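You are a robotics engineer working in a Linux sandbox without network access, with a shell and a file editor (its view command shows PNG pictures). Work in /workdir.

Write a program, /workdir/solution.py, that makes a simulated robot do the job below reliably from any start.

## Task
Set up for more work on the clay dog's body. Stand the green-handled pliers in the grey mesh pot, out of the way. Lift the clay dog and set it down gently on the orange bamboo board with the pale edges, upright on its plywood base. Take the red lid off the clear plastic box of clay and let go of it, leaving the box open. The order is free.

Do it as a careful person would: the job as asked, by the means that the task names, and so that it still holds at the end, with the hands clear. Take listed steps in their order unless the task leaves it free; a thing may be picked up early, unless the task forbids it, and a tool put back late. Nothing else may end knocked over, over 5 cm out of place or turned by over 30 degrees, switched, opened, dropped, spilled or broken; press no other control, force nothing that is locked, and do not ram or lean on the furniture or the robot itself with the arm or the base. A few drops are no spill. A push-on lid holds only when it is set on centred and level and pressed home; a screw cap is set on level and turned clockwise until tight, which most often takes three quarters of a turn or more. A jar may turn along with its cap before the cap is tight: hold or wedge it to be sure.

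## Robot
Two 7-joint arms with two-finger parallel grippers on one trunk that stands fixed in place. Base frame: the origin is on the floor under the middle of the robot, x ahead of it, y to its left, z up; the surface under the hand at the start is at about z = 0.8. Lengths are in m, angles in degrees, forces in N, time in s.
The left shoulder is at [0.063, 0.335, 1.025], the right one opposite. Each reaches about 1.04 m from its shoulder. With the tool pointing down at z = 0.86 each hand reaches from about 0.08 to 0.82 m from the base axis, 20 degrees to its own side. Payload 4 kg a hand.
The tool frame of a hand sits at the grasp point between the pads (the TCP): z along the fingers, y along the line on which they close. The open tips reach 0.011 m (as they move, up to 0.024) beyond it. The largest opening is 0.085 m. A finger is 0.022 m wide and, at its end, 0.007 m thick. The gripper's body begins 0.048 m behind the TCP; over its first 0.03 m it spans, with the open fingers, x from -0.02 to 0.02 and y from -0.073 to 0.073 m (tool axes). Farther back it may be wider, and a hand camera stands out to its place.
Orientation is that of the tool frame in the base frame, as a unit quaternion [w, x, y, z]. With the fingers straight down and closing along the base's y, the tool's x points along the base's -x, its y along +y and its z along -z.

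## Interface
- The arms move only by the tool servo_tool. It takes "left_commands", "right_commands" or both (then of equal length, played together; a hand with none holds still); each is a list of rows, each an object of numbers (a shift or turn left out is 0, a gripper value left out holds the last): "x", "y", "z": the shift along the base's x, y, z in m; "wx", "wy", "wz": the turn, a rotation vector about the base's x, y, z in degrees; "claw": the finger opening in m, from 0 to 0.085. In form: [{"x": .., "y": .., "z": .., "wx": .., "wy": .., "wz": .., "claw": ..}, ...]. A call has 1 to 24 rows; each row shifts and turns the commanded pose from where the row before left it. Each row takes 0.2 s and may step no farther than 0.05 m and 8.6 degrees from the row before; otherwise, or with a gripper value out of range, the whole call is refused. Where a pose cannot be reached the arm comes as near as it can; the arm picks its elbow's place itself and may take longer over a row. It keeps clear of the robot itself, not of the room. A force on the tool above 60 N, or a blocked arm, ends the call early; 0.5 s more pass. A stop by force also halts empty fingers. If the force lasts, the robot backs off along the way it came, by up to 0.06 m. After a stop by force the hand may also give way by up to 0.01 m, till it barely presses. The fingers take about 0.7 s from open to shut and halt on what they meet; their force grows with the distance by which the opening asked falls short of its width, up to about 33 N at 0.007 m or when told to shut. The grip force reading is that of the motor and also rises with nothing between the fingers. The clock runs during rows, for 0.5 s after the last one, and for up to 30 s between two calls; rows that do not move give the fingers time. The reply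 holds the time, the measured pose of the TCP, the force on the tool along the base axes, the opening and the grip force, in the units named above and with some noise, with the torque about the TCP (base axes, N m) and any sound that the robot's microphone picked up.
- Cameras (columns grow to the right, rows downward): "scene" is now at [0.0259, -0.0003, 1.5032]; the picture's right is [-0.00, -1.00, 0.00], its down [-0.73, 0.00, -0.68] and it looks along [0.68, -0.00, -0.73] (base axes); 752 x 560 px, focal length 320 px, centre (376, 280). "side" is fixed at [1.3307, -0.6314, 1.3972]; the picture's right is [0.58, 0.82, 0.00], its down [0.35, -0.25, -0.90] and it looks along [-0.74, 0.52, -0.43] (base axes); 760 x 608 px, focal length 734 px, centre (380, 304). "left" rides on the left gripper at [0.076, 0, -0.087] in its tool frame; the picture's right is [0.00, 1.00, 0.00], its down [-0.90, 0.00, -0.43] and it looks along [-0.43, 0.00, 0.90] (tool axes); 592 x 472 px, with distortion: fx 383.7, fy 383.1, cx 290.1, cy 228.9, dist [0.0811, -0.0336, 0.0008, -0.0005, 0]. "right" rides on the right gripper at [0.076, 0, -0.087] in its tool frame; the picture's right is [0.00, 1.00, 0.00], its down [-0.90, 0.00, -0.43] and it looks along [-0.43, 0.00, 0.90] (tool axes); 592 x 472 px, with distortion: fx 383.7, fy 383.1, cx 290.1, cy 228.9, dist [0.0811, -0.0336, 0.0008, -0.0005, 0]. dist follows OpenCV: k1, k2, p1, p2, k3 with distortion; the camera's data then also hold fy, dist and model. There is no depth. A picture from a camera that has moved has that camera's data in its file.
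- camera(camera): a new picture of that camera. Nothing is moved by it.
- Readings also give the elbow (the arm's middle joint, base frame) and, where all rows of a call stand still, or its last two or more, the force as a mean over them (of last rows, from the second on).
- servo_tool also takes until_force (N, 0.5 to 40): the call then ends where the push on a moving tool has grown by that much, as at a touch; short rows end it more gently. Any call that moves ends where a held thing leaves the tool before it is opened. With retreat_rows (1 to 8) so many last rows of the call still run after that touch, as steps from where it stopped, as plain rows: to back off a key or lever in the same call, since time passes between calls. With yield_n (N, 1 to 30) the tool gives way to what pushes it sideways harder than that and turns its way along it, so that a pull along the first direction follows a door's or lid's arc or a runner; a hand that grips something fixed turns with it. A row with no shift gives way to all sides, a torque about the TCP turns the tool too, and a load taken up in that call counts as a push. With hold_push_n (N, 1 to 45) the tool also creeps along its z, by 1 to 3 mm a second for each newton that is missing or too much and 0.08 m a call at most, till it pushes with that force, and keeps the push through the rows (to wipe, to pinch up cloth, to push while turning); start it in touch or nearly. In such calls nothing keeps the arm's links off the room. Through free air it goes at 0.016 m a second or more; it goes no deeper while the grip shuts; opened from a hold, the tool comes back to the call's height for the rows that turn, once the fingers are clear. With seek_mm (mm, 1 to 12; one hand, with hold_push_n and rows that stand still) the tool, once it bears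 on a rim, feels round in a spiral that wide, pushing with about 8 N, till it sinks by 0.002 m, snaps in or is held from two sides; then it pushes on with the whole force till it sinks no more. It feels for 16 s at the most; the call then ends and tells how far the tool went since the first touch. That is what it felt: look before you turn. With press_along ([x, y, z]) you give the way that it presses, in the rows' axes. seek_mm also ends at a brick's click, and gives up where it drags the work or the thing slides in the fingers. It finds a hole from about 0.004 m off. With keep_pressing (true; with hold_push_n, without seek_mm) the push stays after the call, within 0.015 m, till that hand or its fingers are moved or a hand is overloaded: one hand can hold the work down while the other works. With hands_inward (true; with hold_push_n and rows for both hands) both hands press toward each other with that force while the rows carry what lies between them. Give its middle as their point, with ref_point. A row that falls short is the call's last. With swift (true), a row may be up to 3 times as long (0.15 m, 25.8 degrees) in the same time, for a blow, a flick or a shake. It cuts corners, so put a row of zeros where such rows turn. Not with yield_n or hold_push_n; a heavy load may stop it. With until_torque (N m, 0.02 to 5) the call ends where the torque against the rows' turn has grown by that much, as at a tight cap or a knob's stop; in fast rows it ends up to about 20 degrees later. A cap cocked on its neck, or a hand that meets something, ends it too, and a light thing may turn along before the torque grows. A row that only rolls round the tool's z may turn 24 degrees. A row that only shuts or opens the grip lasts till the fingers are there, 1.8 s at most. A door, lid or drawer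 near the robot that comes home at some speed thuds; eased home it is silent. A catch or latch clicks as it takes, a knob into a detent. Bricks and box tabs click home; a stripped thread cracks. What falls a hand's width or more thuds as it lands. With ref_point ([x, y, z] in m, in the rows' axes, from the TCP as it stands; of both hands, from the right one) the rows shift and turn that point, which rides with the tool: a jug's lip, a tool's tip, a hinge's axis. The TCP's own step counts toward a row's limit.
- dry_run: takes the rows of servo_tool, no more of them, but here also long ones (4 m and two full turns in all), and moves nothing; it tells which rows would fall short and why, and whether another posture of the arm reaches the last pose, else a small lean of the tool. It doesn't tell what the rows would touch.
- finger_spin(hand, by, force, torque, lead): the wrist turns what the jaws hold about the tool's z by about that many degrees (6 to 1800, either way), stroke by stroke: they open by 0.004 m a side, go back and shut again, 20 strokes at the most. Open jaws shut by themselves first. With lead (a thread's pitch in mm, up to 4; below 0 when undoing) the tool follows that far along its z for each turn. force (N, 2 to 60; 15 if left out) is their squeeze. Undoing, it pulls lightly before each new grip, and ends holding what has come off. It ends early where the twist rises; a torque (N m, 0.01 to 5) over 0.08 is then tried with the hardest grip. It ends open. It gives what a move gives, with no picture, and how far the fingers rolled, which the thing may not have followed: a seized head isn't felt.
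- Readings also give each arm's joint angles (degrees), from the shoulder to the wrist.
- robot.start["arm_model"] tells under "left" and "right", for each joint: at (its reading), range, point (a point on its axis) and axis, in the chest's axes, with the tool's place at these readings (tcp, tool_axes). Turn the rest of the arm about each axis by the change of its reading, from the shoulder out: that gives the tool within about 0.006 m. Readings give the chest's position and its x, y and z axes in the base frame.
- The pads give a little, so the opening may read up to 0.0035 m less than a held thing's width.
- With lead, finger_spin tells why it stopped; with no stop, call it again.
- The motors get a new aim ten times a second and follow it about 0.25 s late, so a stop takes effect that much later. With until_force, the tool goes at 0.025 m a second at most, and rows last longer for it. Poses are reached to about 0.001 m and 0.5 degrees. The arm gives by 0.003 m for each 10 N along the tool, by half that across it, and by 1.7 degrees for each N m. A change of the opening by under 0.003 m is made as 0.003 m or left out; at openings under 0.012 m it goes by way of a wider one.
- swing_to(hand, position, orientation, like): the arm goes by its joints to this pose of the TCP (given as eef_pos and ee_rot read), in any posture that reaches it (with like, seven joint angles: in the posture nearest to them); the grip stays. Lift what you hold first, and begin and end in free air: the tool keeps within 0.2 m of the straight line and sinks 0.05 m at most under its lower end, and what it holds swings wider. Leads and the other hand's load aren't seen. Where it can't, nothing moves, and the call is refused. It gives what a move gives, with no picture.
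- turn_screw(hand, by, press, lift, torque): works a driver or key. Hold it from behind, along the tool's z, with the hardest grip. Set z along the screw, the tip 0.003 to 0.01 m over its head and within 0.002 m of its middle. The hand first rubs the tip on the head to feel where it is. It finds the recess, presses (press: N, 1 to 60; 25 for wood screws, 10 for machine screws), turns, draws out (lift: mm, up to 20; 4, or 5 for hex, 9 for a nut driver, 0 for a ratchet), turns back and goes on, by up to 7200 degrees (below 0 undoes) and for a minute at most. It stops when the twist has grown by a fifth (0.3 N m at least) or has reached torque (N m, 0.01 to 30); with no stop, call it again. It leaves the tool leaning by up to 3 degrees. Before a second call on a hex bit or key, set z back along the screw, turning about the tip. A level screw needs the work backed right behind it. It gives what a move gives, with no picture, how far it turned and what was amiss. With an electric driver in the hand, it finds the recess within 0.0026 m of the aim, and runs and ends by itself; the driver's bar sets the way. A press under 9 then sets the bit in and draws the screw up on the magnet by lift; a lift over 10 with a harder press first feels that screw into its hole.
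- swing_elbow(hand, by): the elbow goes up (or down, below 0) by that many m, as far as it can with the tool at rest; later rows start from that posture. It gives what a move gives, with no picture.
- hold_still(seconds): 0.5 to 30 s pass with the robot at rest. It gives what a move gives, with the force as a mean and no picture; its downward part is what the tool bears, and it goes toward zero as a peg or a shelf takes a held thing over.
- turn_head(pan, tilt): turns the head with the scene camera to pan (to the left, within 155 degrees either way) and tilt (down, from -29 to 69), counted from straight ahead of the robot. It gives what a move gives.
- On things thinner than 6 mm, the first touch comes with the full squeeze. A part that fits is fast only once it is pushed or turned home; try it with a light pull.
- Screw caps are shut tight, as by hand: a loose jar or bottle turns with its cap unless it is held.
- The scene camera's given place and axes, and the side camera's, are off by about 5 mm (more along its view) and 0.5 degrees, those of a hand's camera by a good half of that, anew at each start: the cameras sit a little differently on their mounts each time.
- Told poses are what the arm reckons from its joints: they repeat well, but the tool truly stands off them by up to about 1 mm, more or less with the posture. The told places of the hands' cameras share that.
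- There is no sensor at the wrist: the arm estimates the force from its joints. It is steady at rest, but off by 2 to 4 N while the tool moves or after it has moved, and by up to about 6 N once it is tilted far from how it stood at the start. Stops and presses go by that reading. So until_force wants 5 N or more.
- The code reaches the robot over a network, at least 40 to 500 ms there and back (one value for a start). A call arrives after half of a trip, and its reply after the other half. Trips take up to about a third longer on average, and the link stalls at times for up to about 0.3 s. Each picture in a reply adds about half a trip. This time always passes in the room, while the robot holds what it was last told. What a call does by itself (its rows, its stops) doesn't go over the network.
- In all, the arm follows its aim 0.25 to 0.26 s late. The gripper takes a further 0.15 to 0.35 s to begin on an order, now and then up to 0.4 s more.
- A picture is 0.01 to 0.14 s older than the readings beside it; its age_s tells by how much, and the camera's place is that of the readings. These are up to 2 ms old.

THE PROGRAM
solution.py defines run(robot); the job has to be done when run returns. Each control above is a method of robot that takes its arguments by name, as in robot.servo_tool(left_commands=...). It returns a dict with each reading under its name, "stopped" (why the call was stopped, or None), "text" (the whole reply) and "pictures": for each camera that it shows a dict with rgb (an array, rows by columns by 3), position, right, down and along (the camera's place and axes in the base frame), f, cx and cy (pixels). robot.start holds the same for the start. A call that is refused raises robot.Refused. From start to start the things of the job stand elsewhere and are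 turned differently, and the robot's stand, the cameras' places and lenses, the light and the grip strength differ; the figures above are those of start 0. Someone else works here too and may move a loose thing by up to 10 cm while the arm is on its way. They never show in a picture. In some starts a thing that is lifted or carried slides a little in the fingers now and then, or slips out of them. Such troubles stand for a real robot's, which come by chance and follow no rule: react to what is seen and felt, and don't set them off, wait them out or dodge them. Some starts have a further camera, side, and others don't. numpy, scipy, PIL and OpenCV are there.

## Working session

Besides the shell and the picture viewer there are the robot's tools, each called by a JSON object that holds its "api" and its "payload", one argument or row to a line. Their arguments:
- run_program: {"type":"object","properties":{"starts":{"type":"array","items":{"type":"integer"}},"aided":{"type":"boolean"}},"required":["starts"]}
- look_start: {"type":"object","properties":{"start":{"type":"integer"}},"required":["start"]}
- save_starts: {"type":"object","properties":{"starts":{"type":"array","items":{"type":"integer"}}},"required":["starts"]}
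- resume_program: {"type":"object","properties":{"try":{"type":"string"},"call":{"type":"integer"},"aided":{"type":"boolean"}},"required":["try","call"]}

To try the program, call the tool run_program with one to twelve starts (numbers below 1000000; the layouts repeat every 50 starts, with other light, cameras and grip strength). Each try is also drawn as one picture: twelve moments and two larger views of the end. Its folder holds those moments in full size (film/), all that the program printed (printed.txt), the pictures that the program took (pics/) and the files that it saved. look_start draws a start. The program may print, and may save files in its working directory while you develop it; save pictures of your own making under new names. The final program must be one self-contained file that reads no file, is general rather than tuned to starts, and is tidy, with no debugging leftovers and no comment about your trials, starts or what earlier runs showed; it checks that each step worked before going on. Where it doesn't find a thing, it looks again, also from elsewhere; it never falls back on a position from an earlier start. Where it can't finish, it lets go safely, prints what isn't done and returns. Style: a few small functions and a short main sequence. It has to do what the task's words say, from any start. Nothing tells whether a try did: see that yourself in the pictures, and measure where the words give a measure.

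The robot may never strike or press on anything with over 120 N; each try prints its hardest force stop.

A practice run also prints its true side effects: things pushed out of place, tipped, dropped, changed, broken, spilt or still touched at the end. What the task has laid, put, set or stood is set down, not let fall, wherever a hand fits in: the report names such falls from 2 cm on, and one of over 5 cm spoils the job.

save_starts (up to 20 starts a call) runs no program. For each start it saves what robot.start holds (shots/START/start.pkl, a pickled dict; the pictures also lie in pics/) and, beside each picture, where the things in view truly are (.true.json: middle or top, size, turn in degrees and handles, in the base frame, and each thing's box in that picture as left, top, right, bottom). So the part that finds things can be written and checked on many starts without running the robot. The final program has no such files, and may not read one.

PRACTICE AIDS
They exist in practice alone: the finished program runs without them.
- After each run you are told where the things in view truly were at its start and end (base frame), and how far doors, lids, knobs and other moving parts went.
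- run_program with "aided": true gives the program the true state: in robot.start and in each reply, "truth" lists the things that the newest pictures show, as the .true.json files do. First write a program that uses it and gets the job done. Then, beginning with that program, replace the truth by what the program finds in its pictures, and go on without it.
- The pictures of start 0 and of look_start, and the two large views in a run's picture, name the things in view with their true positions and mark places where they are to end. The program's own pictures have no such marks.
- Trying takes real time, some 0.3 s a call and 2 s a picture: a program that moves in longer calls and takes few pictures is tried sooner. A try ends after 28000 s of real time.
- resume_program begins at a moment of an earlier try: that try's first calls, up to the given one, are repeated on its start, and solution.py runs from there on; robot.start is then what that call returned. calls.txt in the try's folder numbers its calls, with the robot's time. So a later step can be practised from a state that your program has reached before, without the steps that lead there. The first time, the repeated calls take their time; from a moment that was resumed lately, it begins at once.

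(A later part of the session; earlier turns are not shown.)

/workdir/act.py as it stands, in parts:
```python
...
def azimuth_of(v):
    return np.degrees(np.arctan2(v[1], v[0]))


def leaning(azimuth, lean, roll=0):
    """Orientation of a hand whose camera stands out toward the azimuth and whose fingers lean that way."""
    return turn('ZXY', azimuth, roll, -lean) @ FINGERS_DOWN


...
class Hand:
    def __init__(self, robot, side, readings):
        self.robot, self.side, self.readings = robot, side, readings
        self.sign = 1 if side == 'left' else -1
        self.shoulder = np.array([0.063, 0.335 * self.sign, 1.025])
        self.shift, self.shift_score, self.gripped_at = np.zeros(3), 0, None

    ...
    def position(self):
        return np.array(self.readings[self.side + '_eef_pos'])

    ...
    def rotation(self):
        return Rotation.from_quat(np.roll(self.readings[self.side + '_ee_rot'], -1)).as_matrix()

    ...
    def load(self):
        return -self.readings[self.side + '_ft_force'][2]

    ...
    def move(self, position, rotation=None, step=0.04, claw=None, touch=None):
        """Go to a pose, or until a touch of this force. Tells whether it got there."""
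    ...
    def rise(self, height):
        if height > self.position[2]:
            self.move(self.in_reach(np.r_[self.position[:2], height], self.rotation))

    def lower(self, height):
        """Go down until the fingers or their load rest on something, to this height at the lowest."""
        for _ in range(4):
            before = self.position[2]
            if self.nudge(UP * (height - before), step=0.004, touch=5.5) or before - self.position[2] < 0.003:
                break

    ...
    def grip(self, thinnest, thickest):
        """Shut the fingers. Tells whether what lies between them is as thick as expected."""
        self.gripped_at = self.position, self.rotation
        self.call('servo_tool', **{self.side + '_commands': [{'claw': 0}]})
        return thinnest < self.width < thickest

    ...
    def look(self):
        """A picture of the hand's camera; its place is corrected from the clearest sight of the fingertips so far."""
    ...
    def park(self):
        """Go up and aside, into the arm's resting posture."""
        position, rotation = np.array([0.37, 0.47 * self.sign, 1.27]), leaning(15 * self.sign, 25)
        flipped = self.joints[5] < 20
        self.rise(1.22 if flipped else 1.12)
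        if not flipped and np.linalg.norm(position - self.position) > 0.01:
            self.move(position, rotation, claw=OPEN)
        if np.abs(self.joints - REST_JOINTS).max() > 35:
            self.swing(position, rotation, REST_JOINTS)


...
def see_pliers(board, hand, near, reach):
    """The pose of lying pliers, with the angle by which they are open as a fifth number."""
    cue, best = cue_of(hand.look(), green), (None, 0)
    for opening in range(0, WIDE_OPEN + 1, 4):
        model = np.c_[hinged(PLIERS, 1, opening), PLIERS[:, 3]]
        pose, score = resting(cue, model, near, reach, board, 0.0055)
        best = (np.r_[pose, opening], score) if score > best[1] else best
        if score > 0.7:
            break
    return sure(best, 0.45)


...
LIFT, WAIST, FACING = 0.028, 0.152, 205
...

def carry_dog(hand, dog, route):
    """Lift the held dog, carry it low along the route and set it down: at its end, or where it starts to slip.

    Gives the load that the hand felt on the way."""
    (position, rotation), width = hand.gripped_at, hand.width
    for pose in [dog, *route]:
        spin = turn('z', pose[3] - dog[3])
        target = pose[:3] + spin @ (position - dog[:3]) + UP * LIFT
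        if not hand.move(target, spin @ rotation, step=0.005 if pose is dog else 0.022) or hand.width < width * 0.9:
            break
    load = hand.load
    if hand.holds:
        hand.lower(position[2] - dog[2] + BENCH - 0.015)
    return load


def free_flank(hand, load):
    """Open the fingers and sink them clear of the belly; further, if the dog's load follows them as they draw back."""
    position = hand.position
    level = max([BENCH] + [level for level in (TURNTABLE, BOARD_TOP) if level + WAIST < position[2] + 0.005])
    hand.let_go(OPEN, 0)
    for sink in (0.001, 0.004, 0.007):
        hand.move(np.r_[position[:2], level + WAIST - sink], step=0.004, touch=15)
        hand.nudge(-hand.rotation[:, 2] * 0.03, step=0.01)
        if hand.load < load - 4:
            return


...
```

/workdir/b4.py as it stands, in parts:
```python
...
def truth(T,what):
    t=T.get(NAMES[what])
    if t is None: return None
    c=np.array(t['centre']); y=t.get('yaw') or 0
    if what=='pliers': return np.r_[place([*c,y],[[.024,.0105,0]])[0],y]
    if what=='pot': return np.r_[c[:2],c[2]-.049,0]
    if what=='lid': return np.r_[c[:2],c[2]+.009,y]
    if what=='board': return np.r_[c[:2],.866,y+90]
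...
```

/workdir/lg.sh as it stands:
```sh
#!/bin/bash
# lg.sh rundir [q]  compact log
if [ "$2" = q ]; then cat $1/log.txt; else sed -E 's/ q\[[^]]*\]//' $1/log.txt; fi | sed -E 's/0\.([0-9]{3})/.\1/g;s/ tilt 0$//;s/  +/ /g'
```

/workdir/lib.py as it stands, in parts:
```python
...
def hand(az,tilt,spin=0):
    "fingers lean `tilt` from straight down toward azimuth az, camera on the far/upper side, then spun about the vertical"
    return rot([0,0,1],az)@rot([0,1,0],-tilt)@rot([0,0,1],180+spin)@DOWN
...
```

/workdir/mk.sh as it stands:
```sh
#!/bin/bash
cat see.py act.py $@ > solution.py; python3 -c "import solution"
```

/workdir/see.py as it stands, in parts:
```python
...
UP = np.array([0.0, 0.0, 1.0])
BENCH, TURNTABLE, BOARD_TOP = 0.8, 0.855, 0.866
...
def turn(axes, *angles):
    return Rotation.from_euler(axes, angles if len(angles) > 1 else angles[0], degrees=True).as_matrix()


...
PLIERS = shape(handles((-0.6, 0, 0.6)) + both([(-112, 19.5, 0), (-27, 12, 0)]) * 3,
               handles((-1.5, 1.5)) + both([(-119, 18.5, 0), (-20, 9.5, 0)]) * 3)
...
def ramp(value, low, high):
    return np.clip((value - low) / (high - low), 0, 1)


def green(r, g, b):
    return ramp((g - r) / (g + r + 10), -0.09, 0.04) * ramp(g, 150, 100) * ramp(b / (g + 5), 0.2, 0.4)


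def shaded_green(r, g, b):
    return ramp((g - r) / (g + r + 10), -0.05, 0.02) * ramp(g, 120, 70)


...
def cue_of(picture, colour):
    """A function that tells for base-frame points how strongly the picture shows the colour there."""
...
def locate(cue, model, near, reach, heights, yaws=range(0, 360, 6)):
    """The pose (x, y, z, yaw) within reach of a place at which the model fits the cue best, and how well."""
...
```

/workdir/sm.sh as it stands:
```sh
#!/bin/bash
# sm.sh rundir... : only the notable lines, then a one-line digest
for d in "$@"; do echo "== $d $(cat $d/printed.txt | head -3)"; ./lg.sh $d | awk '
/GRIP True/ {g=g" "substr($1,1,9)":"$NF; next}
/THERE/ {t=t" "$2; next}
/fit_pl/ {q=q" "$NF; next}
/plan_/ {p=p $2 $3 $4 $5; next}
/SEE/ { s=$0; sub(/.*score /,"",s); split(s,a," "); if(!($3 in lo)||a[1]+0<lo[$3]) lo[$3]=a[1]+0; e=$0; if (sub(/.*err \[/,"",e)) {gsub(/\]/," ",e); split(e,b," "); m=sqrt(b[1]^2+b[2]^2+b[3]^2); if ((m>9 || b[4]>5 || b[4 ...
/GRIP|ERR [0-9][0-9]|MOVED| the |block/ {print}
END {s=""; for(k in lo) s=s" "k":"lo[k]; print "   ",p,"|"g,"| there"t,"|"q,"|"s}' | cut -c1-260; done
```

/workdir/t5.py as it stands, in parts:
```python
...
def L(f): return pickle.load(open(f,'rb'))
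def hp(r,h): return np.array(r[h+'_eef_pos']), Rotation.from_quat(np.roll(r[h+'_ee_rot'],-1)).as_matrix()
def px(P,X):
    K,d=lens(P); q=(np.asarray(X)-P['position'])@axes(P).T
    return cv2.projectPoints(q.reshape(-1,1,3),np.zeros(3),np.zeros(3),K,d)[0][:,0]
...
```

View /workdir/v.png

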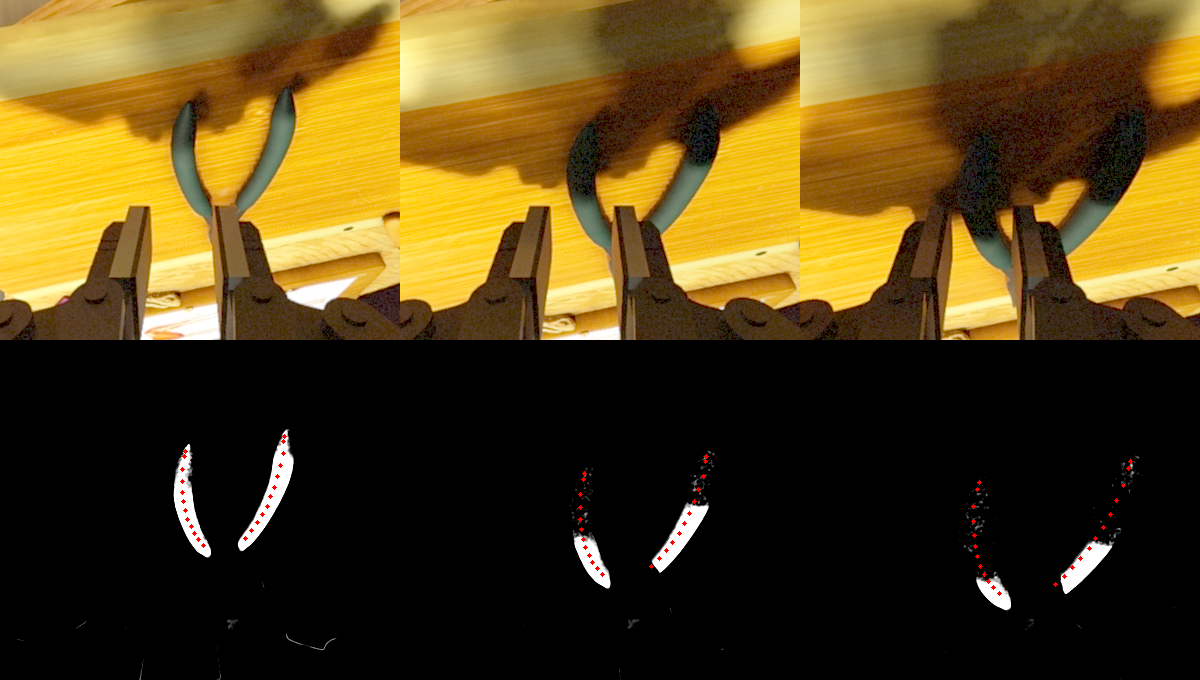

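```bash
cd /workdir; cat > b6.py <<'EOF'
import t5
from t5 import *
import glob,multiprocessing as mp
from b4 import truth,gain
cv2.setNumThreads(1)
CUES={'old':green,
 'b2':lambda r,g,b:ramp((g - r) / (g + r + 10), -0.09, 0.04) * ramp(g, 150, 100) * ramp((b+2) / (g + 5), 0.2, 0.4),
 'b2r':lambda r,g,b:ramp((g - r+.5) / (g + r + 10), -0.09, 0.04) * ramp(g, 150, 100) * ramp((b+2) / (g + 5), 0.2, 0.4),
 'b2r1':lambda r,g,b:ramp((g - r+1) / (g + r + 10), -0.09, 0.04) * ramp(g, 150, 100) * ramp((b+2) / (g + 5), 0.2, 0.4)}
def job(f):
    P,T,r,s=L(f); t=truth(T,'pliers')
    if T['long-nosed pliers'].get('tilt',0)>5: return None
    far=np.linalg.norm(P['position']-t[:3])>.25
    uv=px(P,t[:3][None])[0]
    if not far and np.linalg.norm(hp(r,'left')[0]-t[:3])>.16: return None
    out={}
    for n,c in CUES.items():
        p,s=locate(cue_of(P,c),PLIERS,t+[.005,.005,0,0],.35 if far else .03,[t[2]+.0005],range(0,360,6) if far else t[3]+np.arange(-30,31,6))
        out[n]=s,np.linalg.norm((p-t)[:2])*1000
    return f,far,out
if __name__=='__main__':
    fs=sorted(glob.glob('runs/02[47]*/*see_pliers.pkl')+glob.glob('runs/030*/*see_pliers.pkl'))
    with mp.Pool(2) as p: res=[r for r in p.map(job,fs,chunksize=3) if r]
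    for far in (False,True):
        for n in CUES:
            a=np.array([o[n] for f,fa,o in res if fa==far])
            print(far,n,len(a),'score min %.2f p10 %.2f med %.2f | err med %.1f p90 %.1f >6: %d'%(a[:,0].min(),np.percentile(a[:,0],10),np.median(a[:,0]),np.median(a[:,1]),np.percentile(a[:,1],90),(a[:,1]>6).sum()),[(f[5:22],round(float(o[n][0]),2),int(o[n][1])) for f,fa,o in res if fa==far and (o[n][1]>6 or o[n][0]<.55)][:5] if n=='b2r' else '')
EOF
time python3 b6.py
```

```text
False old 109 score min 0.44 p10 0.66 med 0.81 | err med 1.9 p90 3.7 >6: 8 
False b2 109 score min 0.66 p10 0.78 med 0.85 | err med 1.6 p90 3.3 >6: 2 
False b2r 109 score min 0.72 p10 0.80 med 0.86 | err med 1.8 p90 3.3 >6: 0 []
False b2r1 109 score min 0.73 p10 0.80 med 0.86 | err med 1.9 p90 3.2 >6: 0 
True old 86 score min 0.39 p10 0.69 med 0.85 | err med 2.0 p90 3.4 >6: 0 
True b2 86 score min 0.43 p10 0.70 med 0.88 | err med 2.0 p90 3.1 >6: 0 
True b2r 86 score min 0.42 p10 0.71 med 0.89 | err med 2.0 p90 3.2 >6: 0 [('024_start66/031_s', 0.42, 3)]
True b2r1 86 score min 0.41 p10 0.73 med 0.90 | err med 2.0 p90 3.1 >6: 0 
real	0m44.841s
user	1m15.071s
sys	0m13.291s
```

```bash
cd /workdir; cat > c1.py <<'EOF'
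import re,glob,numpy as np
for kind in ('chest','flank'):
    B=[];F=[]
    for f in sorted(glob.glob('runs/02[47]*/log.txt')+glob.glob('runs/030*/log.txt')):
        Ls=open(f).read().split('\n')
        fz=lambda l:float(re.search(r'F\[\S+ \S+ (\S+)\]',l).group(1))
        for i,l in enumerate(Ls):
            if l.startswith('take_by_%s GRIP True'%kind):
                n=int(re.search(r'#(\d+)',l).group(1))
                import pickle
                pk=glob.glob(f[:-7]+'%03d_still_there.pkl'%(n-1))
                if not pk: continue
                P,T,r,s=pickle.load(open(pk[0],'rb')); e=r[s+'_ft_force'][2]
                j=i+1;c=[]
                while Ls[j].startswith('carry_dog'):
                    if 'TOUCH' not in Ls[j]: c.append(round(e-fz(Ls[j])))
                    j+=1
                k=j
                while not Ls[k].startswith(('park','aim')): k+=1
                fr=[round(e-fz(x)) for x in Ls[j:k] if 'F[' in x]
                if min(c)<7 or max(fr[-2:])>2: print(kind,f[5:-8],c,fr)
                B+=c;F+=fr[-1:]
    print(kind,np.percentile(B,[5,25,50,75,95]),np.percentile(F,[5,25,50,75,95]))
EOF
python3 c1.py
```

```text
chest 024_start57 [10, 11, 9, 9] [3]
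chest 024_start63 [12, 10, 8, 8] [4]
chest 027_start103 [8, 0] [-1]
chest 027_start76 [8, 8, 6, 8] [-2]
chest 027_start77 [0, -13] [1]
chest 027_start78 [-1, -8, -19, -28] [0]
chest 027_start79 [13, 11, 9, 11] [3]
chest 030_start107 [10, 10, 10, 12] [4]
chest 030_start108 [10, -2] [0]
chest 030_start112 [10, 9, 12, 13] [6]
chest 030_start114 [-2] [0]
chest 030_start114 [1, -6] [-2]
chest 030_start114 [7, 7, 6, 6] [0]
chest [-2.  8.  9. 10. 11.] [-1.4  0.   0.   2.   4. ]
flank 024_start63 [6, 9, 8] [-2]
flank 027_start78 [8, 8, 6] [7]
flank 030_start109 [9, 9, 3] [-1, 0, 0, -4, 1, -7, 1, 0]
flank 030_start109 [1] [1, 0, 0, 0, 1, 0, 1, 1]
flank 030_start109 [0] [0, 0, -2, -1, -1, -1, -1, -2]
flank 030_start109 [4] [0, 0, -1, -1]
flank 030_start109 [6] [1, 0, 0, 0]
flank 030_start109 [4] [-1, -1, 0, -3, 0, -1]
flank 030_start109 [6] [0, -1, -1, 0]
flank 030_start109 [4] [-1, -1, 0, 0]
flank 030_start111 [6, 8, 8] [-2, -2, 4, 0, 2, 4]
flank 030_start78 [11, 12, 13] [1, 2, 2, 4]
flank [ 4.  8.  9. 10. 11.] [-2.  0.  0.  1.  4.]
```

```bash
cd /workdir; python3 - <<'EOF'
s=open('see.py').read()
s=s.replace('''def shaded_green(''','''def green_or_black(r, g, b):
    return green(r, g + 0.5, b + 2)


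def shaded_green(''')
open('see.py','w').write(s)
s=open('act.py').read()
s=s.replace("cue, best = cue_of(hand.look(), green), (None, 0)","cue, best = cue_of(hand.look(), green_or_black), (None, 0)")
s=s.replace("self.shift, self.shift_score, self.gripped_at = np.zeros(3), 0, None","self.shift, self.shift_score, self.gripped_at, self.unladen = np.zeros(3), 0, None, 0")
s=s.replace("        self.gripped_at = self.position, self.rotation\n","        self.gripped_at, self.unladen = (self.position, self.rotation), self.load\n")
old=s[s.index('def carry_dog('):s.index('def free_flank(')]
new='''def carry_dog(hand, dog, route):
    """Carry the held dog low along the route, for as long as the hand bears it, and set it down. Gives the load it was."""
    (position, rotation), least = hand.gripped_at, hand.unladen + 4
    for pose in [dog, *route]:
        spin = turn('z', pose[3] - dog[3])
        go = partial(hand.move, pose[:3] + spin @ (position - dog[:3]) + UP * LIFT, spin @ rotation,
                     step=0.005 if pose is dog else 0.022)
        arrived = go()
        if 'held thing' in (hand.readings['stopped'] or '') and hand.load > least:
            arrived = go(step=0.012)
        if not arrived or hand.load < least:
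            break
    load = max(hand.load, least + 4)
    if hand.holds:
        hand.lower(position[2] - dog[2] + BENCH - 0.015)
    return load


'''
s=s.replace(old,new)
s=s.replace('''        self.rise(1.22 if flipped else 1.12)
''','''        self.rise(1.22 if flipped else 1.12)
        if not flipped and self.position[2] < 1.1:
            self.move(np.r_[self.position[:2], 1.12], leaning(azimuth_of(self.rotation[:, 0]), 0))
''')
open('act.py','w').write(s)
EOF
./mk.sh dbg.py; cp see.py see_v8.py; cp act.py act_v8.py
```

```text
(no output)
```

{"api": "run_program", "payload": {
  "starts": [109,111,104,110,116,117,118,119,120,121],
  "aided": true
}}

```text
start 109: the program ran to its end; ended at 377 s after 224 calls; force stops 0; side effects: none; picture: runs/032_start109/film.png
truly, at the start (base frame, m): long-nosed pliers middle [0.843, 0.158, 0.871], turned -121.0 degrees; tool pot middle [0.532, 0.27, 0.849], turned -10.0 degrees; clay dog model middle [0.465, -0.22, 0.923], turned 18.0 degrees; bamboo board middle [0.938, 0.102, 0.86], turned -69.0 degrees; scrap box middle [0.52, 0.07, 0.83], turned 0.0 degrees; lid middle [0.52, 0.07, 0.859], turned 0.0 degrees; clay strip middle [0.486, -0.163, 0.823]; thick clay roll middle [0.518, 0.072, 0.82]
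truly, at the end (base frame, m): long-nosed pliers middle [0.541, 0.282, 0.882], turned -116.0 degrees; tool pot middle [0.532, 0.27, 0.849], turned -9.0 degrees; clay dog model middle [0.912, 0.085, 0.988], turned 138.0 degrees; bamboo board middle [0.938, 0.102, 0.86], turned -69.0 degrees; scrap box middle [0.52, 0.07, 0.83], turned 0.0 degrees; pliers arm middle [0.524, 0.301, 0.905], turned to -0.0 degrees (shut 0.0, open 32.0)
truly, parts that move: pliers arm turns from 0 (shut) to 32 (open) degrees: 0 at the start, 0 to 1.9 on the way, -0 at the end; plywood turntable turns from 0 (shut) to 360 (open) degrees: 0 at the start, -0.1 to 0 on the way, -0.1 at the end; left bench drawer slides from 0 (shut) to 360 (open) mm: 0 at the start, 0 to 0 on the way, 0 at the end; middle bench drawer slides from 0 (shut) to 360 (open) mm: 0 at the start, 0 to 0 on the way, 0 at the end; calipers leg turns from -10 (shut) to 70 (open) degrees: 0 at the start, 0 to 0 on the way, 0 at the end

start 111: the program ran to its end; ended at 681 s after 364 calls; force stops 0; side effects: none; picture: runs/032_start111/film.png
truly, at the start (base frame, m): long-nosed pliers middle [0.793, 0.108, 0.871], turned -121.0 degrees; tool pot middle [0.494, 0.414, 0.849], turned -110.0 degrees; clay dog model middle [0.572, -0.287, 0.923], turned -3.0 degrees; bamboo board middle [0.888, 0.052, 0.86], turned -69.0 degrees; scrap box middle [0.47, 0.02, 0.83], turned 0.0 degrees; lid middle [0.47, 0.02, 0.859], turned 0.0 degrees; thick clay roll middle [0.468, 0.022, 0.82]; clay strip middle [0.613, -0.241, 0.823]; steel spatula middle [0.745, -0.188, 0.858], turned -95.0 degrees; purple clay shaper middle [0.79, -0.186, 0.858], turned -107.0 degrees; clay pellet middle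 [0.649, 0.427, 0.812]
truly, at the end (base frame, m): long-nosed pliers middle [0.494, 0.434, 0.884], turned -35.0 degrees; tool pot middle [0.494, 0.414, 0.849], turned -110.0 degrees; clay dog model middle [0.862, 0.032, 0.988], turned 137.0 degrees; bamboo board middle [0.893, 0.055, 0.86], turned -71.0 degrees; scrap box middle [0.47, 0.019, 0.83], turned 0.0 degrees; pliers arm middle [0.467, 0.426, 0.902], turned to -0.0 degrees (shut 0.0, open 32.0)
truly, parts that move: left bench drawer slides from 0 (shut) to 360 (open) mm: 0 at the start, 0 to 0 on the way, 0 at the end; pliers arm turns from 0 (shut) to 32 (open) degrees: 0 at the start, 0 to 7.4 on the way, -0 at the end; plywood turntable turns from 0 (shut) to 360 (open) degrees: 0 at the start, -1.8 to 0.3 on the way, -1.8 at the end; middle bench drawer slides from 0 (shut) to 360 (open) mm: 0 at the start, 0 to 0 on the way, 0 at the end; calipers leg turns from -10 (shut) to 70 (open) degrees: 0 at the start, 0 to 0 on the way, 0 at the end

start 104: the program ran to its end; ended at 352 s after 219 calls; force stops 0; side effects: none; picture: runs/032_start104/film.png
truly, at the start (base frame, m): long-nosed pliers middle [0.793, 0.108, 0.871], turned -121.0 degrees; tool pot middle [0.538, 0.247, 0.849], turned 146.0 degrees; clay dog model middle [0.581, -0.295, 0.923], turned 180.0 degrees; bamboo board middle [0.888, 0.052, 0.86], turned -69.0 degrees; scrap box middle [0.47, 0.02, 0.83], turned 0.0 degrees; lid middle [0.47, 0.02, 0.859], turned 0.0 degrees; thick clay roll middle [0.468, 0.022, 0.82]
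truly, at the end (base frame, m): long-nosed pliers middle [0.547, 0.259, 0.883], turned -131.0 degrees; tool pot middle [0.537, 0.247, 0.849], turned 147.0 degrees; clay dog model middle [0.863, 0.034, 0.988], turned 138.0 degrees; bamboo board middle [0.887, 0.051, 0.86], turned -68.0 degrees; scrap box middle [0.471, 0.019, 0.83], turned 0.0 degrees; pliers arm middle [0.535, 0.279, 0.908], turned to -0.0 degrees (shut 0.0, open 32.0)
truly, parts that move: pliers arm turns from 0 (shut) to 32 (open) degrees: 0 at the start, 0 to 1.8 on the way, -0 at the end; plywood turntable turns from 0 (shut) to 360 (open) degrees: 0 at the start, -0.1 to 0.3 on the way, 0.3 at the end; left bench drawer slides from 0 (shut) to 360 (open) mm: 0 at the start, 0 to 0 on the way, 0 at the end; calipers leg turns from -10 (shut) to 70 (open) degrees: 0 at the start, 0 to 0 on the way, 0 at the end; middle bench drawer slides from 0 (shut) to 360 (open) mm: 0 at the start, 0 to 0 on the way, 0 at the end

start 110: the program ran to its end; ended at 376 s after 221 calls; force stops 0; side effects: none; picture: runs/032_start110/film.png
truly, at the start (base frame, m): long-nosed pliers middle [0.843, 0.158, 0.871], turned -121.0 degrees; tool pot middle [0.543, 0.346, 0.849], turned 169.0 degrees; clay dog model middle [0.485, -0.424, 0.923], turned -91.0 degrees; bamboo board middle [0.938, 0.102, 0.86], turned -69.0 degrees; scrap box middle [0.52, 0.07, 0.83], turned 0.0 degrees; lid middle [0.52, 0.07, 0.859], turned 0.0 degrees; thick clay roll middle [0.518, 0.072, 0.82]
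truly, at the end (base frame, m): long-nosed pliers middle [0.549, 0.358, 0.882], turned -116.0 degrees; tool pot middle [0.541, 0.344, 0.849], turned 169.0 degrees; clay dog model middle [0.906, 0.101, 0.988], turned 138.0 degrees; bamboo board middle [0.932, 0.098, 0.86], turned -67.0 degrees; scrap box middle [0.521, 0.072, 0.83], turned -1.0 degrees; pliers arm middle [0.532, 0.375, 0.906], turned to -0.0 degrees (shut 0.0, open 32.0)
truly, parts that move: pliers arm turns from 0 (shut) to 32 (open) degrees: 0 at the start, 0 to 2.7 on the way, -0 at the end; plywood turntable turns from 0 (shut) to 360 (open) degrees: 0 at the start, 0 to 2.1 on the way, 2 at the end; left bench drawer slides from 0 (shut) to 360 (open) mm: 0 at the start, 0 to 0 on the way, 0 at the end; calipers leg turns from -10 (shut) to 70 (open) degrees: 0 at the start, 0 to 0 on the way, 0 at the end; right bench drawer slides from 0 (shut) to 360 (open) mm: 0 at the start, 0 to 0 on the way, 0 at the end; middle bench drawer slides from 0 (shut) to 360 (open) mm: 0 at the start, 0 to 0 on the way, 0 at the end

start 116: the program ran to its end; ended at 361 s after 221 calls; force stops 0; side effects: none; picture: runs/032_start116/film.png
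truly, at the start (base frame, m): long-nosed pliers middle [0.793, 0.158, 0.871], turned -121.0 degrees; tool pot middle [0.389, 0.28, 0.849], turned -100.0 degrees; clay dog model middle [0.45, -0.159, 0.923], turned 180.0 degrees; bamboo board middle [0.888, 0.102, 0.86], turned -69.0 degrees; scrap box middle [0.47, 0.07, 0.83], turned 0.0 degrees; lid middle [0.47, 0.07, 0.859], turned 0.0 degrees; clay strip middle [0.411, -0.206, 0.823]; thick clay roll middle [0.468, 0.072, 0.82]
truly, at the end (base frame, m): long-nosed pliers middle [0.397, 0.293, 0.883], turned -130.0 degrees; tool pot middle [0.389, 0.279, 0.849], turned -99.0 degrees; clay dog model middle [0.866, 0.084, 0.988], turned 139.0 degrees; bamboo board middle [0.886, 0.101, 0.86], turned -68.0 degrees; scrap box middle [0.471, 0.069, 0.83], turned 0.0 degrees; pliers arm middle [0.384, 0.312, 0.908], turned to 0.1 degrees (shut 0.0, open 32.0)
truly, parts that move: pliers arm turns from 0 (shut) to 32 (open) degrees: 0 at the start, 0 to 3.3 on the way, 0.1 at the end; plywood turntable turns from 0 (shut) to 360 (open) degrees: 0 at the start, -0.3 to 0.4 on the way, 0.4 at the end; left bench drawer slides from 0 (shut) to 360 (open) mm: 0 at the start, 0 to 0 on the way, 0 at the end; middle bench drawer slides from 0 (shut) to 360 (open) mm: 0 at the start, 0 to 0 on the way, 0 at the end; calipers leg turns from -10 (shut) to 70 (open) degrees: 0 at the start, 0 to 0 on the way, 0 at the end

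start 117: the program ran to its end; ended at 579 s after 330 calls; force stops 0; side effects: none; picture: runs/032_start117/film.png
truly, at the start (base frame, m): long-nosed pliers middle [0.793, 0.158, 0.871], turned -121.0 degrees; tool pot middle [0.462, 0.377, 0.849], turned -168.0 degrees; clay dog model middle [0.561, -0.175, 0.923], turned -25.0 degrees; bamboo board middle [0.888, 0.102, 0.86], turned -69.0 degrees; scrap box middle [0.47, 0.07, 0.83], turned 0.0 degrees; lid middle [0.47, 0.07, 0.859], turned 0.0 degrees; thick clay roll middle [0.468, 0.072, 0.82]; clay strip middle [0.615, -0.147, 0.823]; steel spatula middle [0.745, -0.138, 0.858], turned -95.0 degrees; purple clay shaper middle [0.79, -0.136, 0.858], turned -107.0 degrees
truly, at the end (base frame, m): long-nosed pliers middle [0.466, 0.392, 0.883], turned -114.0 degrees; tool pot middle [0.461, 0.377, 0.849], turned -167.0 degrees; clay dog model middle [0.856, 0.076, 0.988], turned 162.0 degrees; bamboo board middle [0.885, 0.1, 0.86], turned -68.0 degrees; scrap box middle [0.47, 0.069, 0.83], turned 0.0 degrees; pliers arm middle [0.448, 0.406, 0.908], turned to 0.1 degrees (shut 0.0, open 32.0)
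truly, parts that move: pliers arm turns from 0 (shut) to 32 (open) degrees: 0 at the start, 0 to 1.1 on the way, 0.1 at the end; plywood turntable turns from 0 (shut) to 360 (open) degrees: 0 at the start, -0.9 to 0.9 on the way, 0.9 at the end; left bench drawer slides from 0 (shut) to 360 (open) mm: 0 at the start, 0 to 0 on the way, 0 at the end; middle bench drawer slides from 0 (shut) to 360 (open) mm: 0 at the start, 0 to 0 on the way, 0 at the end; calipers leg turns from -10 (shut) to 70 (open) degrees: 0 at the start, 0 to 0 on the way, 0 at the end

start 118: the program ran to its end; ended at 424 s after 263 calls; force stops 0; side effects: none; picture: runs/032_start118/film.png
truly, at the start (base frame, m): long-nosed pliers middle [0.843, 0.158, 0.871], turned -121.0 degrees; tool pot middle [0.443, 0.229, 0.849], turned -84.0 degrees; clay dog model middle [0.591, -0.294, 0.923], turned 108.0 degrees; bamboo board middle [0.938, 0.102, 0.86], turned -69.0 degrees; scrap box middle [0.52, 0.07, 0.83], turned 0.0 degrees; lid middle [0.52, 0.07, 0.859], turned 0.0 degrees; thick clay roll middle [0.518, 0.072, 0.82]; clay strip middle [0.534, -0.272, 0.823]
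truly, at the end (base frame, m): long-nosed pliers middle [0.452, 0.241, 0.882], turned -128.0 degrees; tool pot middle [0.442, 0.229, 0.849], turned -83.0 degrees; clay dog model middle [0.915, 0.082, 0.988], turned 138.0 degrees; bamboo board middle [0.936, 0.101, 0.86], turned -68.0 degrees; scrap box middle [0.522, 0.069, 0.83], turned 1.0 degrees; pliers arm middle [0.44, 0.261, 0.906], turned to -0.0 degrees (shut 0.0, open 32.0)
truly, parts that move: pliers arm turns from 0 (shut) to 32 (open) degrees: 0 at the start, 0 to 1.4 on the way, -0 at the end; plywood turntable turns from 0 (shut) to 360 (open) degrees: 0 at the start, 0 to 0.9 on the way, 0.5 at the end; left bench drawer slides from 0 (shut) to 360 (open) mm: 0 at the start, 0 to 0 on the way, 0 at the end; calipers leg turns from -10 (shut) to 70 (open) degrees: 0 at the start, 0 to 0 on the way, 0 at the end; middle bench drawer slides from 0 (shut) to 360 (open) mm: 0 at the start, 0 to 0 on the way, 0 at the end

start 119: the program ran to its end; ended at 375 s after 220 calls; force stops 0; side effects: none; picture: runs/032_start119/film.png
truly, at the start (base frame, m): long-nosed pliers middle [0.793, 0.158, 0.871], turned -121.0 degrees; tool pot middle [0.539, 0.352, 0.849], turned -97.0 degrees; clay dog model middle [0.485, -0.436, 0.923], turned -21.0 degrees; bamboo board middle [0.888, 0.102, 0.86], turned -69.0 degrees; scrap box middle [0.47, 0.07, 0.83], turned 0.0 degrees; lid middle [0.47, 0.07, 0.859], turned 0.0 degrees; thick clay roll middle [0.468, 0.072, 0.82]; steel spatula middle [0.745, -0.138, 0.858], turned -95.0 degrees; clay strip middle [0.538, -0.405, 0.823]; purple clay shaper middle [0.79, -0.136, 0.858], turned -107.0 degrees
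truly, at the end (base frame, m): long-nosed pliers middle [0.554, 0.358, 0.883], turned 176.0 degrees; tool pot middle [0.539, 0.35, 0.849], turned -97.0 degrees; clay dog model middle [0.864, 0.083, 0.988], turned 141.0 degrees; bamboo board middle [0.886, 0.101, 0.86], turned -68.0 degrees; scrap box middle [0.471, 0.069, 0.83], turned 1.0 degrees; pliers arm middle [0.565, 0.334, 0.903], turned to 0.1 degrees (shut 0.0, open 32.0)
truly, parts that move: pliers arm turns from 0 (shut) to 32 (open) degrees: 0 at the start, 0 to 1.4 on the way, 0.1 at the end; left bench drawer slides from 0 (shut) to 360 (open) mm: 0 at the start, 0 to 0 on the way, 0 at the end; plywood turntable turns from 0 (shut) to 360 (open) degrees: 0 at the start, 0 to 0.5 on the way, 0.4 at the end; calipers leg turns from -10 (shut) to 70 (open) degrees: 0 at the start, 0 to 0 on the way, 0 at the end; right bench drawer slides from 0 (shut) to 360 (open) mm: 0 at the start, 0 to 0 on the way, 0 at the end; middle bench drawer slides from 0 (shut) to 360 (open) mm: 0 at the start, 0 to 0 on the way, 0 at the end

start 120: the program ran to its end; ended at 368 s after 221 calls; force stops 0; side effects: none; picture: runs/032_start120/film.png
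truly, at the start (base frame, m): long-nosed pliers middle [0.793, 0.158, 0.871], turned -121.0 degrees; tool pot middle [0.497, 0.389, 0.849], turned 102.0 degrees; clay dog model middle [0.475, -0.253, 0.923], turned 63.0 degrees; bamboo board middle [0.888, 0.102, 0.86], turned -69.0 degrees; scrap box middle [0.47, 0.07, 0.83], turned 0.0 degrees; lid middle [0.47, 0.07, 0.859], turned 0.0 degrees; clay strip middle [0.45, -0.198, 0.823]
truly, at the end (base frame, m): long-nosed pliers middle [0.501, 0.403, 0.883], turned -113.0 degrees; tool pot middle [0.497, 0.388, 0.849], turned 103.0 degrees; clay dog model middle [0.865, 0.092, 0.988], turned 140.0 degrees; bamboo board middle [0.887, 0.101, 0.86], turned -68.0 degrees; scrap box middle [0.472, 0.068, 0.83], turned 1.0 degrees; pliers arm middle [0.483, 0.417, 0.908], turned to 0.2 degrees (shut 0.0, open 32.0)
truly, parts that move: left bench drawer slides from 0 (shut) to 360 (open) mm: 0 at the start, 0 to 0 on the way, 0 at the end; pliers arm turns from 0 (shut) to 32 (open) degrees: 0 at the start, 0 to 2.5 on the way, 0.2 at the end; plywood turntable turns from 0 (shut) to 360 (open) degrees: 0 at the start, 0 to 0.4 on the way, 0.3 at the end; middle bench drawer slides from 0 (shut) to 360 (open) mm: 0 at the start, 0 to 0 on the way, 0 at the end; calipers leg turns from -10 (shut) to 70 (open) degrees: 0 at the start, 0 to 0 on the way, 0 at the end

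start 121: the program ran to its end; ended at 382 s after 220 calls; force stops 0; side effects: none; picture: runs/032_start121/film.png
truly, at the start (base frame, m): long-nosed pliers middle [0.793, 0.158, 0.871], turned -121.0 degrees; tool pot middle [0.396, 0.286, 0.849], turned 3.0 degrees; clay dog model middle [0.468, -0.293, 0.923], turned -166.0 degrees; bamboo board middle [0.888, 0.102, 0.86], turned -69.0 degrees; scrap box middle [0.47, 0.07, 0.83], turned 0.0 degrees; lid middle [0.47, 0.07, 0.859], turned 0.0 degrees; thick clay roll middle [0.468, 0.072, 0.82]; clay strip middle [0.443, -0.348, 0.823]
truly, at the end (base frame, m): long-nosed pliers middle [0.404, 0.301, 0.883], turned -126.0 degrees; tool pot middle [0.396, 0.287, 0.849], turned 5.0 degrees; clay dog model middle [0.866, 0.081, 0.988], turned 139.0 degrees; bamboo board middle [0.888, 0.102, 0.86], turned -69.0 degrees; scrap box middle [0.471, 0.072, 0.83], turned -1.0 degrees; pliers arm middle [0.39, 0.319, 0.907], turned to 0.2 degrees (shut 0.0, open 32.0)
truly, parts that move: pliers arm turns from 0 (shut) to 32 (open) degrees: 0 at the start, 0 to 1 on the way, 0.2 at the end; plywood turntable turns from 0 (shut) to 360 (open) degrees: 0 at the start, 0 to 0.4 on the way, -0 at the end; left bench drawer slides from 0 (shut) to 360 (open) mm: 0 at the start, 0 to 0 on the way, 0 at the end; calipers leg turns from -10 (shut) to 70 (open) degrees: 0 at the start, 0 to 0 on the way, 0 at the end; middle bench drawer slides from 0 (shut) to 360 (open) mm: 0 at the start, 0 to 0 on the way, 0 at the end; right bench drawer slides from 0 (shut) to 360 (open) mm: 0 at the start, 0 to 0 on the way, 0 at the end
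```

```bash
cd /workdir; ./sm.sh runs/032_start{111,117,118} | cut -c1-220; cat > ends.py <<'EOF'
import sys,glob
from PIL import Image,ImageDraw
ds=sys.argv[1:]; ims=[]
for d in ds:
    m=Image.open(sorted(glob.glob(d+'/film/*.png'))[-1]).convert('RGB'); w,h=m.size
    m=m.crop((int(w*.08),int(h*.2),int(w*.72),int(h*.85))).resize((420,318),Image.LANCZOS)
    ImageDraw.Draw(m).text((4,4),d.split('_')[-1],fill=(0,255,255)); ims.append(m)
c=4 if len(ims)>9 else 3
o=Image.new('RGB',(420*c,318*((len(ims)+c-1)//c)))
for i,m in enumerate(ims): o.paste(m,((i%c)*420,(i//c)*318))
o.save('v.png')
EOF
python3 ends.py runs/032_start*
```

```text
== runs/032_start111 
 MOVED #29 long-nosed pliers [.793, .108, .871] -121.0 -> [.874, .036, .871] -78.0
 MOVED #51 long-nosed pliers [.874, .036, .871] -78.0 -> [.852, 0.02, .871] -42.0
fetch_pliers #75 t124 L [.777 .060 .999] F[0 1 -3] w.0000 stopped in row 3 (left hand): the held thing left the tool; the commanded pose is now the 
 SEE #84 pot [.396 .316 .800] 0 score 0.00 err [-98.5 -97.9 0.0] 0.0
 SEE #95 pliers [.867 .023 .871] 316 score 0.75 err [3.8 -0.5 0.5] -7.9
 SEE #98 pliers [.866 .021 .871] 318 score 0.64 err [2.8 -2.3 0.5] -6.1
 SEE #98 pliers [.865 .024 .871] 316 score 0.84 err [1.5 0.5 0.5] -7.6
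 SEE #103 pliers [.865 .021 .871] 319 score 0.71 err [1.8 -2.5 0.5] -5.2
 SEE #106 pliers [.867 .017 .871] 317 score 0.71 err [3.7 -6.1 0.5] -6.7
 SEE #110 pliers [.866 .018 .871] 317 score 0.68 err [2.3 -5.3 1.5] -6.9
 SEE #110 pliers [.860 .022 .871] 314 score 0.85 err [-3.4 -1.6 1.5] -9.5
 SEE #123 pliers [.867 .023 .871] 318 score 0.61 err [3.5 -0.8 0.5] -5.7
 SEE #123 pliers [.869 .024 .871] 317 score 0.73 err [5.0 0.2 0.5] -6.9
 SEE #126 pliers [.867 .022 .871] 318 score 0.65 err [3.5 -1.5 0.5] -5.6
 SEE #126 pliers [.866 .023 .871] 316 score 0.85 err [2.2 -0.2 0.5] -7.7
 SEE #131 pliers [.865 .020 .871] 319 score 0.72 err [1.9 -3.6 0.5] -5.4
 SEE #134 pliers [.864 .018 .871] 316 score 0.70 err [-0.1 -5.7 0.5] -8.0
 SEE #134 pliers [.862 .020 .871] 315 score 0.89 err [-1.2 -3.1 0.5] -9.2
 SEE #138 pliers [.866 .018 .871] 316 score 0.69 err [1.9 -5.8 1.5] -6.5
 SEE #138 pliers [.861 .022 .871] 314 score 0.84 err [-3.6 -1.8 1.5] -9.0
fetch_pliers #141 t253 L [.809 .099 .999] F[-0 1 0] w.0000 stopped in row 3 (left hand): the held thing left the tool; the commanded pose is now the 
 SEE #150 pot [.396 .316 .800] 0 score 0.00 err [-98.5 -97.9 0.0] 0.0
    (-1,0,-16)None(-1,-20,0)(1,-24,0)(1,-24,0)(1,-16,-2) | take_plie:w.0120 take_plie:w.0115 take_plie:w.0115 take_by_c:w.0536 take_by_f:w.0693 box_held:w.0769 pinch_lid:w.0120 | there 0.78 1.00 1.00 | q0.80 q0.81 q0.81 
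== runs/032_start117 
take_pliers #36 t57 L [.811 .219 .908] F[-0 1 -0] w.0000 stopped in row 3 (left hand): the held thing left the tool; the commanded pose is now the 
carry_dog #129 t213 R [.538 -.241 .992] F[2 0 -2] w.0344 stopped in row 5 (right hand): the held thing left the tool; the commanded pose is now the 
carry_dog #169 t286 R [.570 -.185 .990] F[-2 -1 0] M[0.29 0.03 -0.10] w.0444 stopped in row 6 (right hand): the held thing left the tool; the commanded pose is now the 
    (-1,0,-14)(-1,0,-14) | take_plie:w.0129 take_plie:w.0129 take_by_c:w.0536 take_by_c:w.0540 take_by_c:w.0540 take_by_f:w.0692 box_held:w.0770 pinch_lid:w.0126 | there 0.78 0.78 1.00 1.00 1.00 | q0.78 q0.81 q0.77 q0.73
== runs/032_start118 
 MOVED #27 long-nosed pliers [.843, .158, .871] -121.0 -> [.922, .084, .871] -84.0
 MOVED #49 long-nosed pliers [.922, .084, .871] -84.0 -> [0.89, .076, .871] -71.0
    (-1,0,-22)None(-1,-32,-10) | take_plie:w.0121 take_by_c:w.0537 take_by_f:w.0695 box_held:w.0763 pinch_lid:w.0123 | there 0.78 1.00 1.00 | q0.63 q0.76 q0.77 q0.74 q0.73 q0.88 | board:0.37 lid:0.83 pot:0.57 pliers:0.2 
```

View /workdir/v.png

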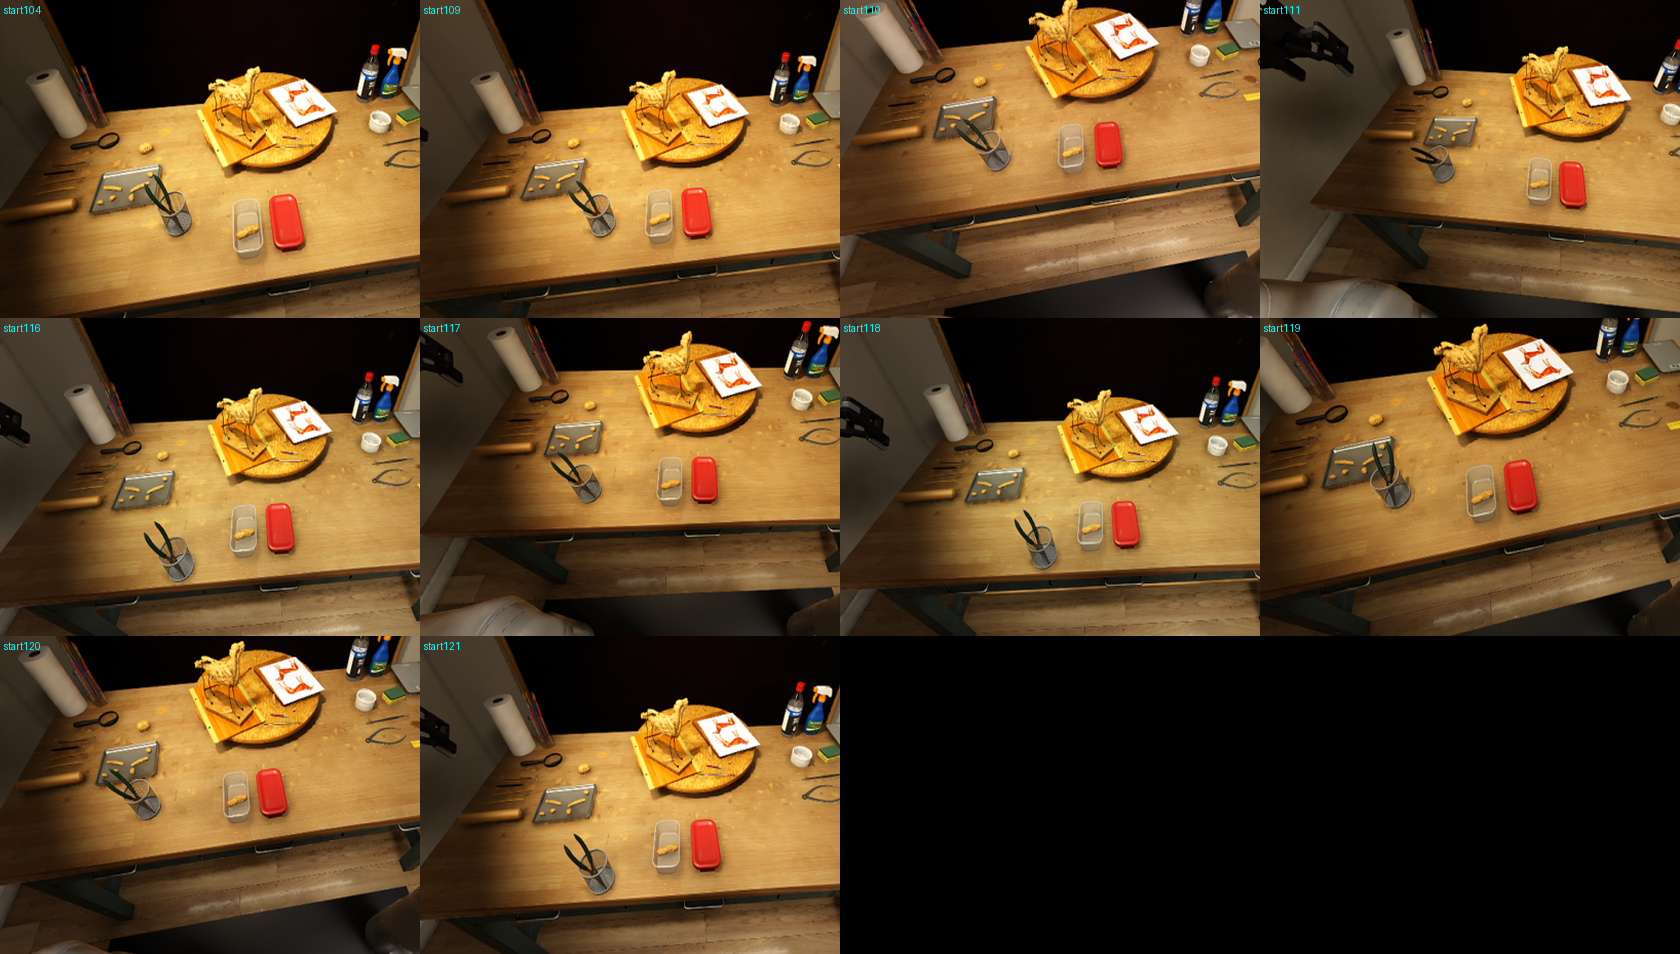

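```bash
cd /workdir; echo slips; grep -l "left the tool" runs/*/log.txt | wc -l; grep -h "left the tool" runs/0[23]*/log.txt | awk '{print $1,$4}' | sort | uniq -c; echo moved; grep -H "MOVED" runs/02[1-7]*/log.txt runs/03[02]*/log.txt | grep -v -E "030_start1(09|11)|027_start78" | grep -v pliers | cut -c6-130 | head -20; echo lids; for f in runs/02[1-7]*/log.txt runs/03[02]*/log.txt; do n=$(grep -c "pinch_lid GRIP" $f); b=$(grep -c "box_held GRIP" $f); if [ $n -gt 1 -o $b -gt 1 ]; then echo $f $n $b; fi; done; ./lg.sh runs/032_start117 | awk '/box_held/{f=1} f' | grep -v -E "^aim|^park" | cut -c1-120
```

```text
slips
12
      1 carry_dog L
      4 carry_dog R
      7 fetch_pliers L
      1 insert_pliers L
      2 take_pliers L
moved
025_start13/log.txt:  MOVED #37 bamboo board [0.938, 0.052, 0.86] -69.0 -> [0.97, 0.069, 0.86] -80.0
025_start13/log.txt:  MOVED #60 bamboo board [0.97, 0.069, 0.86] -80.0 -> [0.942, 0.055, 0.86] -70.0
025_start2/log.txt:  MOVED #50 bamboo board [0.942, 0.155, 0.86] -70.0 -> [0.914, 0.133, 0.86] -59.0
025_start4/log.txt:  MOVED #38 bamboo board [0.888, 0.052, 0.86] -69.0 -> [0.92, 0.068, 0.86] -80.0
025_start4/log.txt:  MOVED #61 bamboo board [0.92, 0.068, 0.86] -80.0 -> [0.893, 0.055, 0.86] -71.0
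026_start13/log.txt:  MOVED #37 bamboo board [0.939, 0.053, 0.86] -69.0 -> [0.979, 0.071, 0.86] -83.0
026_start2/log.txt:  MOVED #38 bamboo board [0.943, 0.155, 0.86] -71.0 -> [0.962, 0.164, 0.86] -77.0
026_start4/log.txt:  MOVED #38 bamboo board [0.888, 0.052, 0.86] -69.0 -> [0.93, 0.072, 0.86] -83.0
lids
box_held #283 t488 R [.380 -.149 1.200] F[-1 -1 -2] w.0851 
box_held swing #284 t496 R [.400 .069 1.088] F[-1 -1 -1] w.0851 
box_held #285 t498 R [.369 .070 .898] F[-1 -1 -2] w.0851 
 SEE #287 lid [.468 .069 .868] 1 score 0.75 err [-2.4 -0.6 0.0] 0.6
box_held #288 t503 R [.366 .069 .838] F[-1 -2 0] w.0851 
 SEE #290 lid [.479 .069 .868] -4 score 0.96 err [8.5 -0.8 0.0] -3.6
box_held #291 t507 R [.392 .068 .820] F[-2 0 0] w.0851 
box_held #292 t509 R [.412 .069 .819] F[-2 -1 -1] w.0851 
box_held GRIP True #293 t511 R [.411 .069 .819] F[-2 -1 0] M[0.05 -0.02 0.09] w.0770 
 SEE #296 lid [.468 .072 .868] 0 score 0.95 err [-2.1 2.1 0.0] 0.4
 SEE #299 lid [.468 .072 .868] -2 score 0.91 err [-1.7 1.7 0.0] -1.9
pinch_lid #300 t520 L [.462 .029 1.032] F[0 2 2] w.0303 
pinch_lid #301 t522 L [.432 .030 .917] F[1 1 -1] w.0303 
pinch_lid #302 t525 L [.432 .030 .889] F[0 0 1] w.0303 TOUCH 
pinch_lid #303 t526 L [.432 .030 .889] F[-0 1 2] w.0303 TOUCH 
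pinch_lid #304 t528 L [.432 .030 .889] F[0 1 1] w.0303 
pinch_lid GRIP True #305 t529 L [.432 .029 .889] F[0 -1 1] w.0126 
remove_lid #306 t534 L [.432 .030 .922] F[0 2 -1] w.0118 
remove_lid #307 t536 L [.450 -.100 .922] F[0 1 0] w.0118 
remove_lid #308 t540 L [.450 -.100 .848] F[0 1 1] w.0118 TOUCH 
remove_lid #309 t542 L [.450 -.100 .848] F[1 1 1] w.0118 TOUCH 
let_go #311 t544 L [.455 -.100 .872] F[0 1 -0] w.0296 
remove_lid #312 t546 L [.455 -.100 .949] F[0 2 -1] w.0296 
 SEE #316 lid [.489 -.058 .827] -2 score 1.00 err [0.4 0.5 0.0] -0.1
 SEE #319 lid [.489 -.057 .827] -3 score 1.00 err [0.1 1.9 0.0] -0.7
let_go #323 t561 R [.411 .069 .819] F[-1 -0 -1] w.0851 
box_held #324 t562 R [.411 .069 .819] F[-1 -0 -1] w.0851 
box_held #325 t563 R [.392 .068 .820] F[-0 0 -2] w.0851 
box_held #326 t565 R [.367 .069 .839] F[-1 -1 -2] w.0851 
box_held #327 t566 R [.369 .069 .899] F[-1 -0 -2] w.0851 
box_held #328 t568 R [.399 .071 1.089] F[-1 -0 -1] w.0851 
box_held swing #329 t576 R [.380 -.150 1.200] F[-2 0 -2] w.0851 
```

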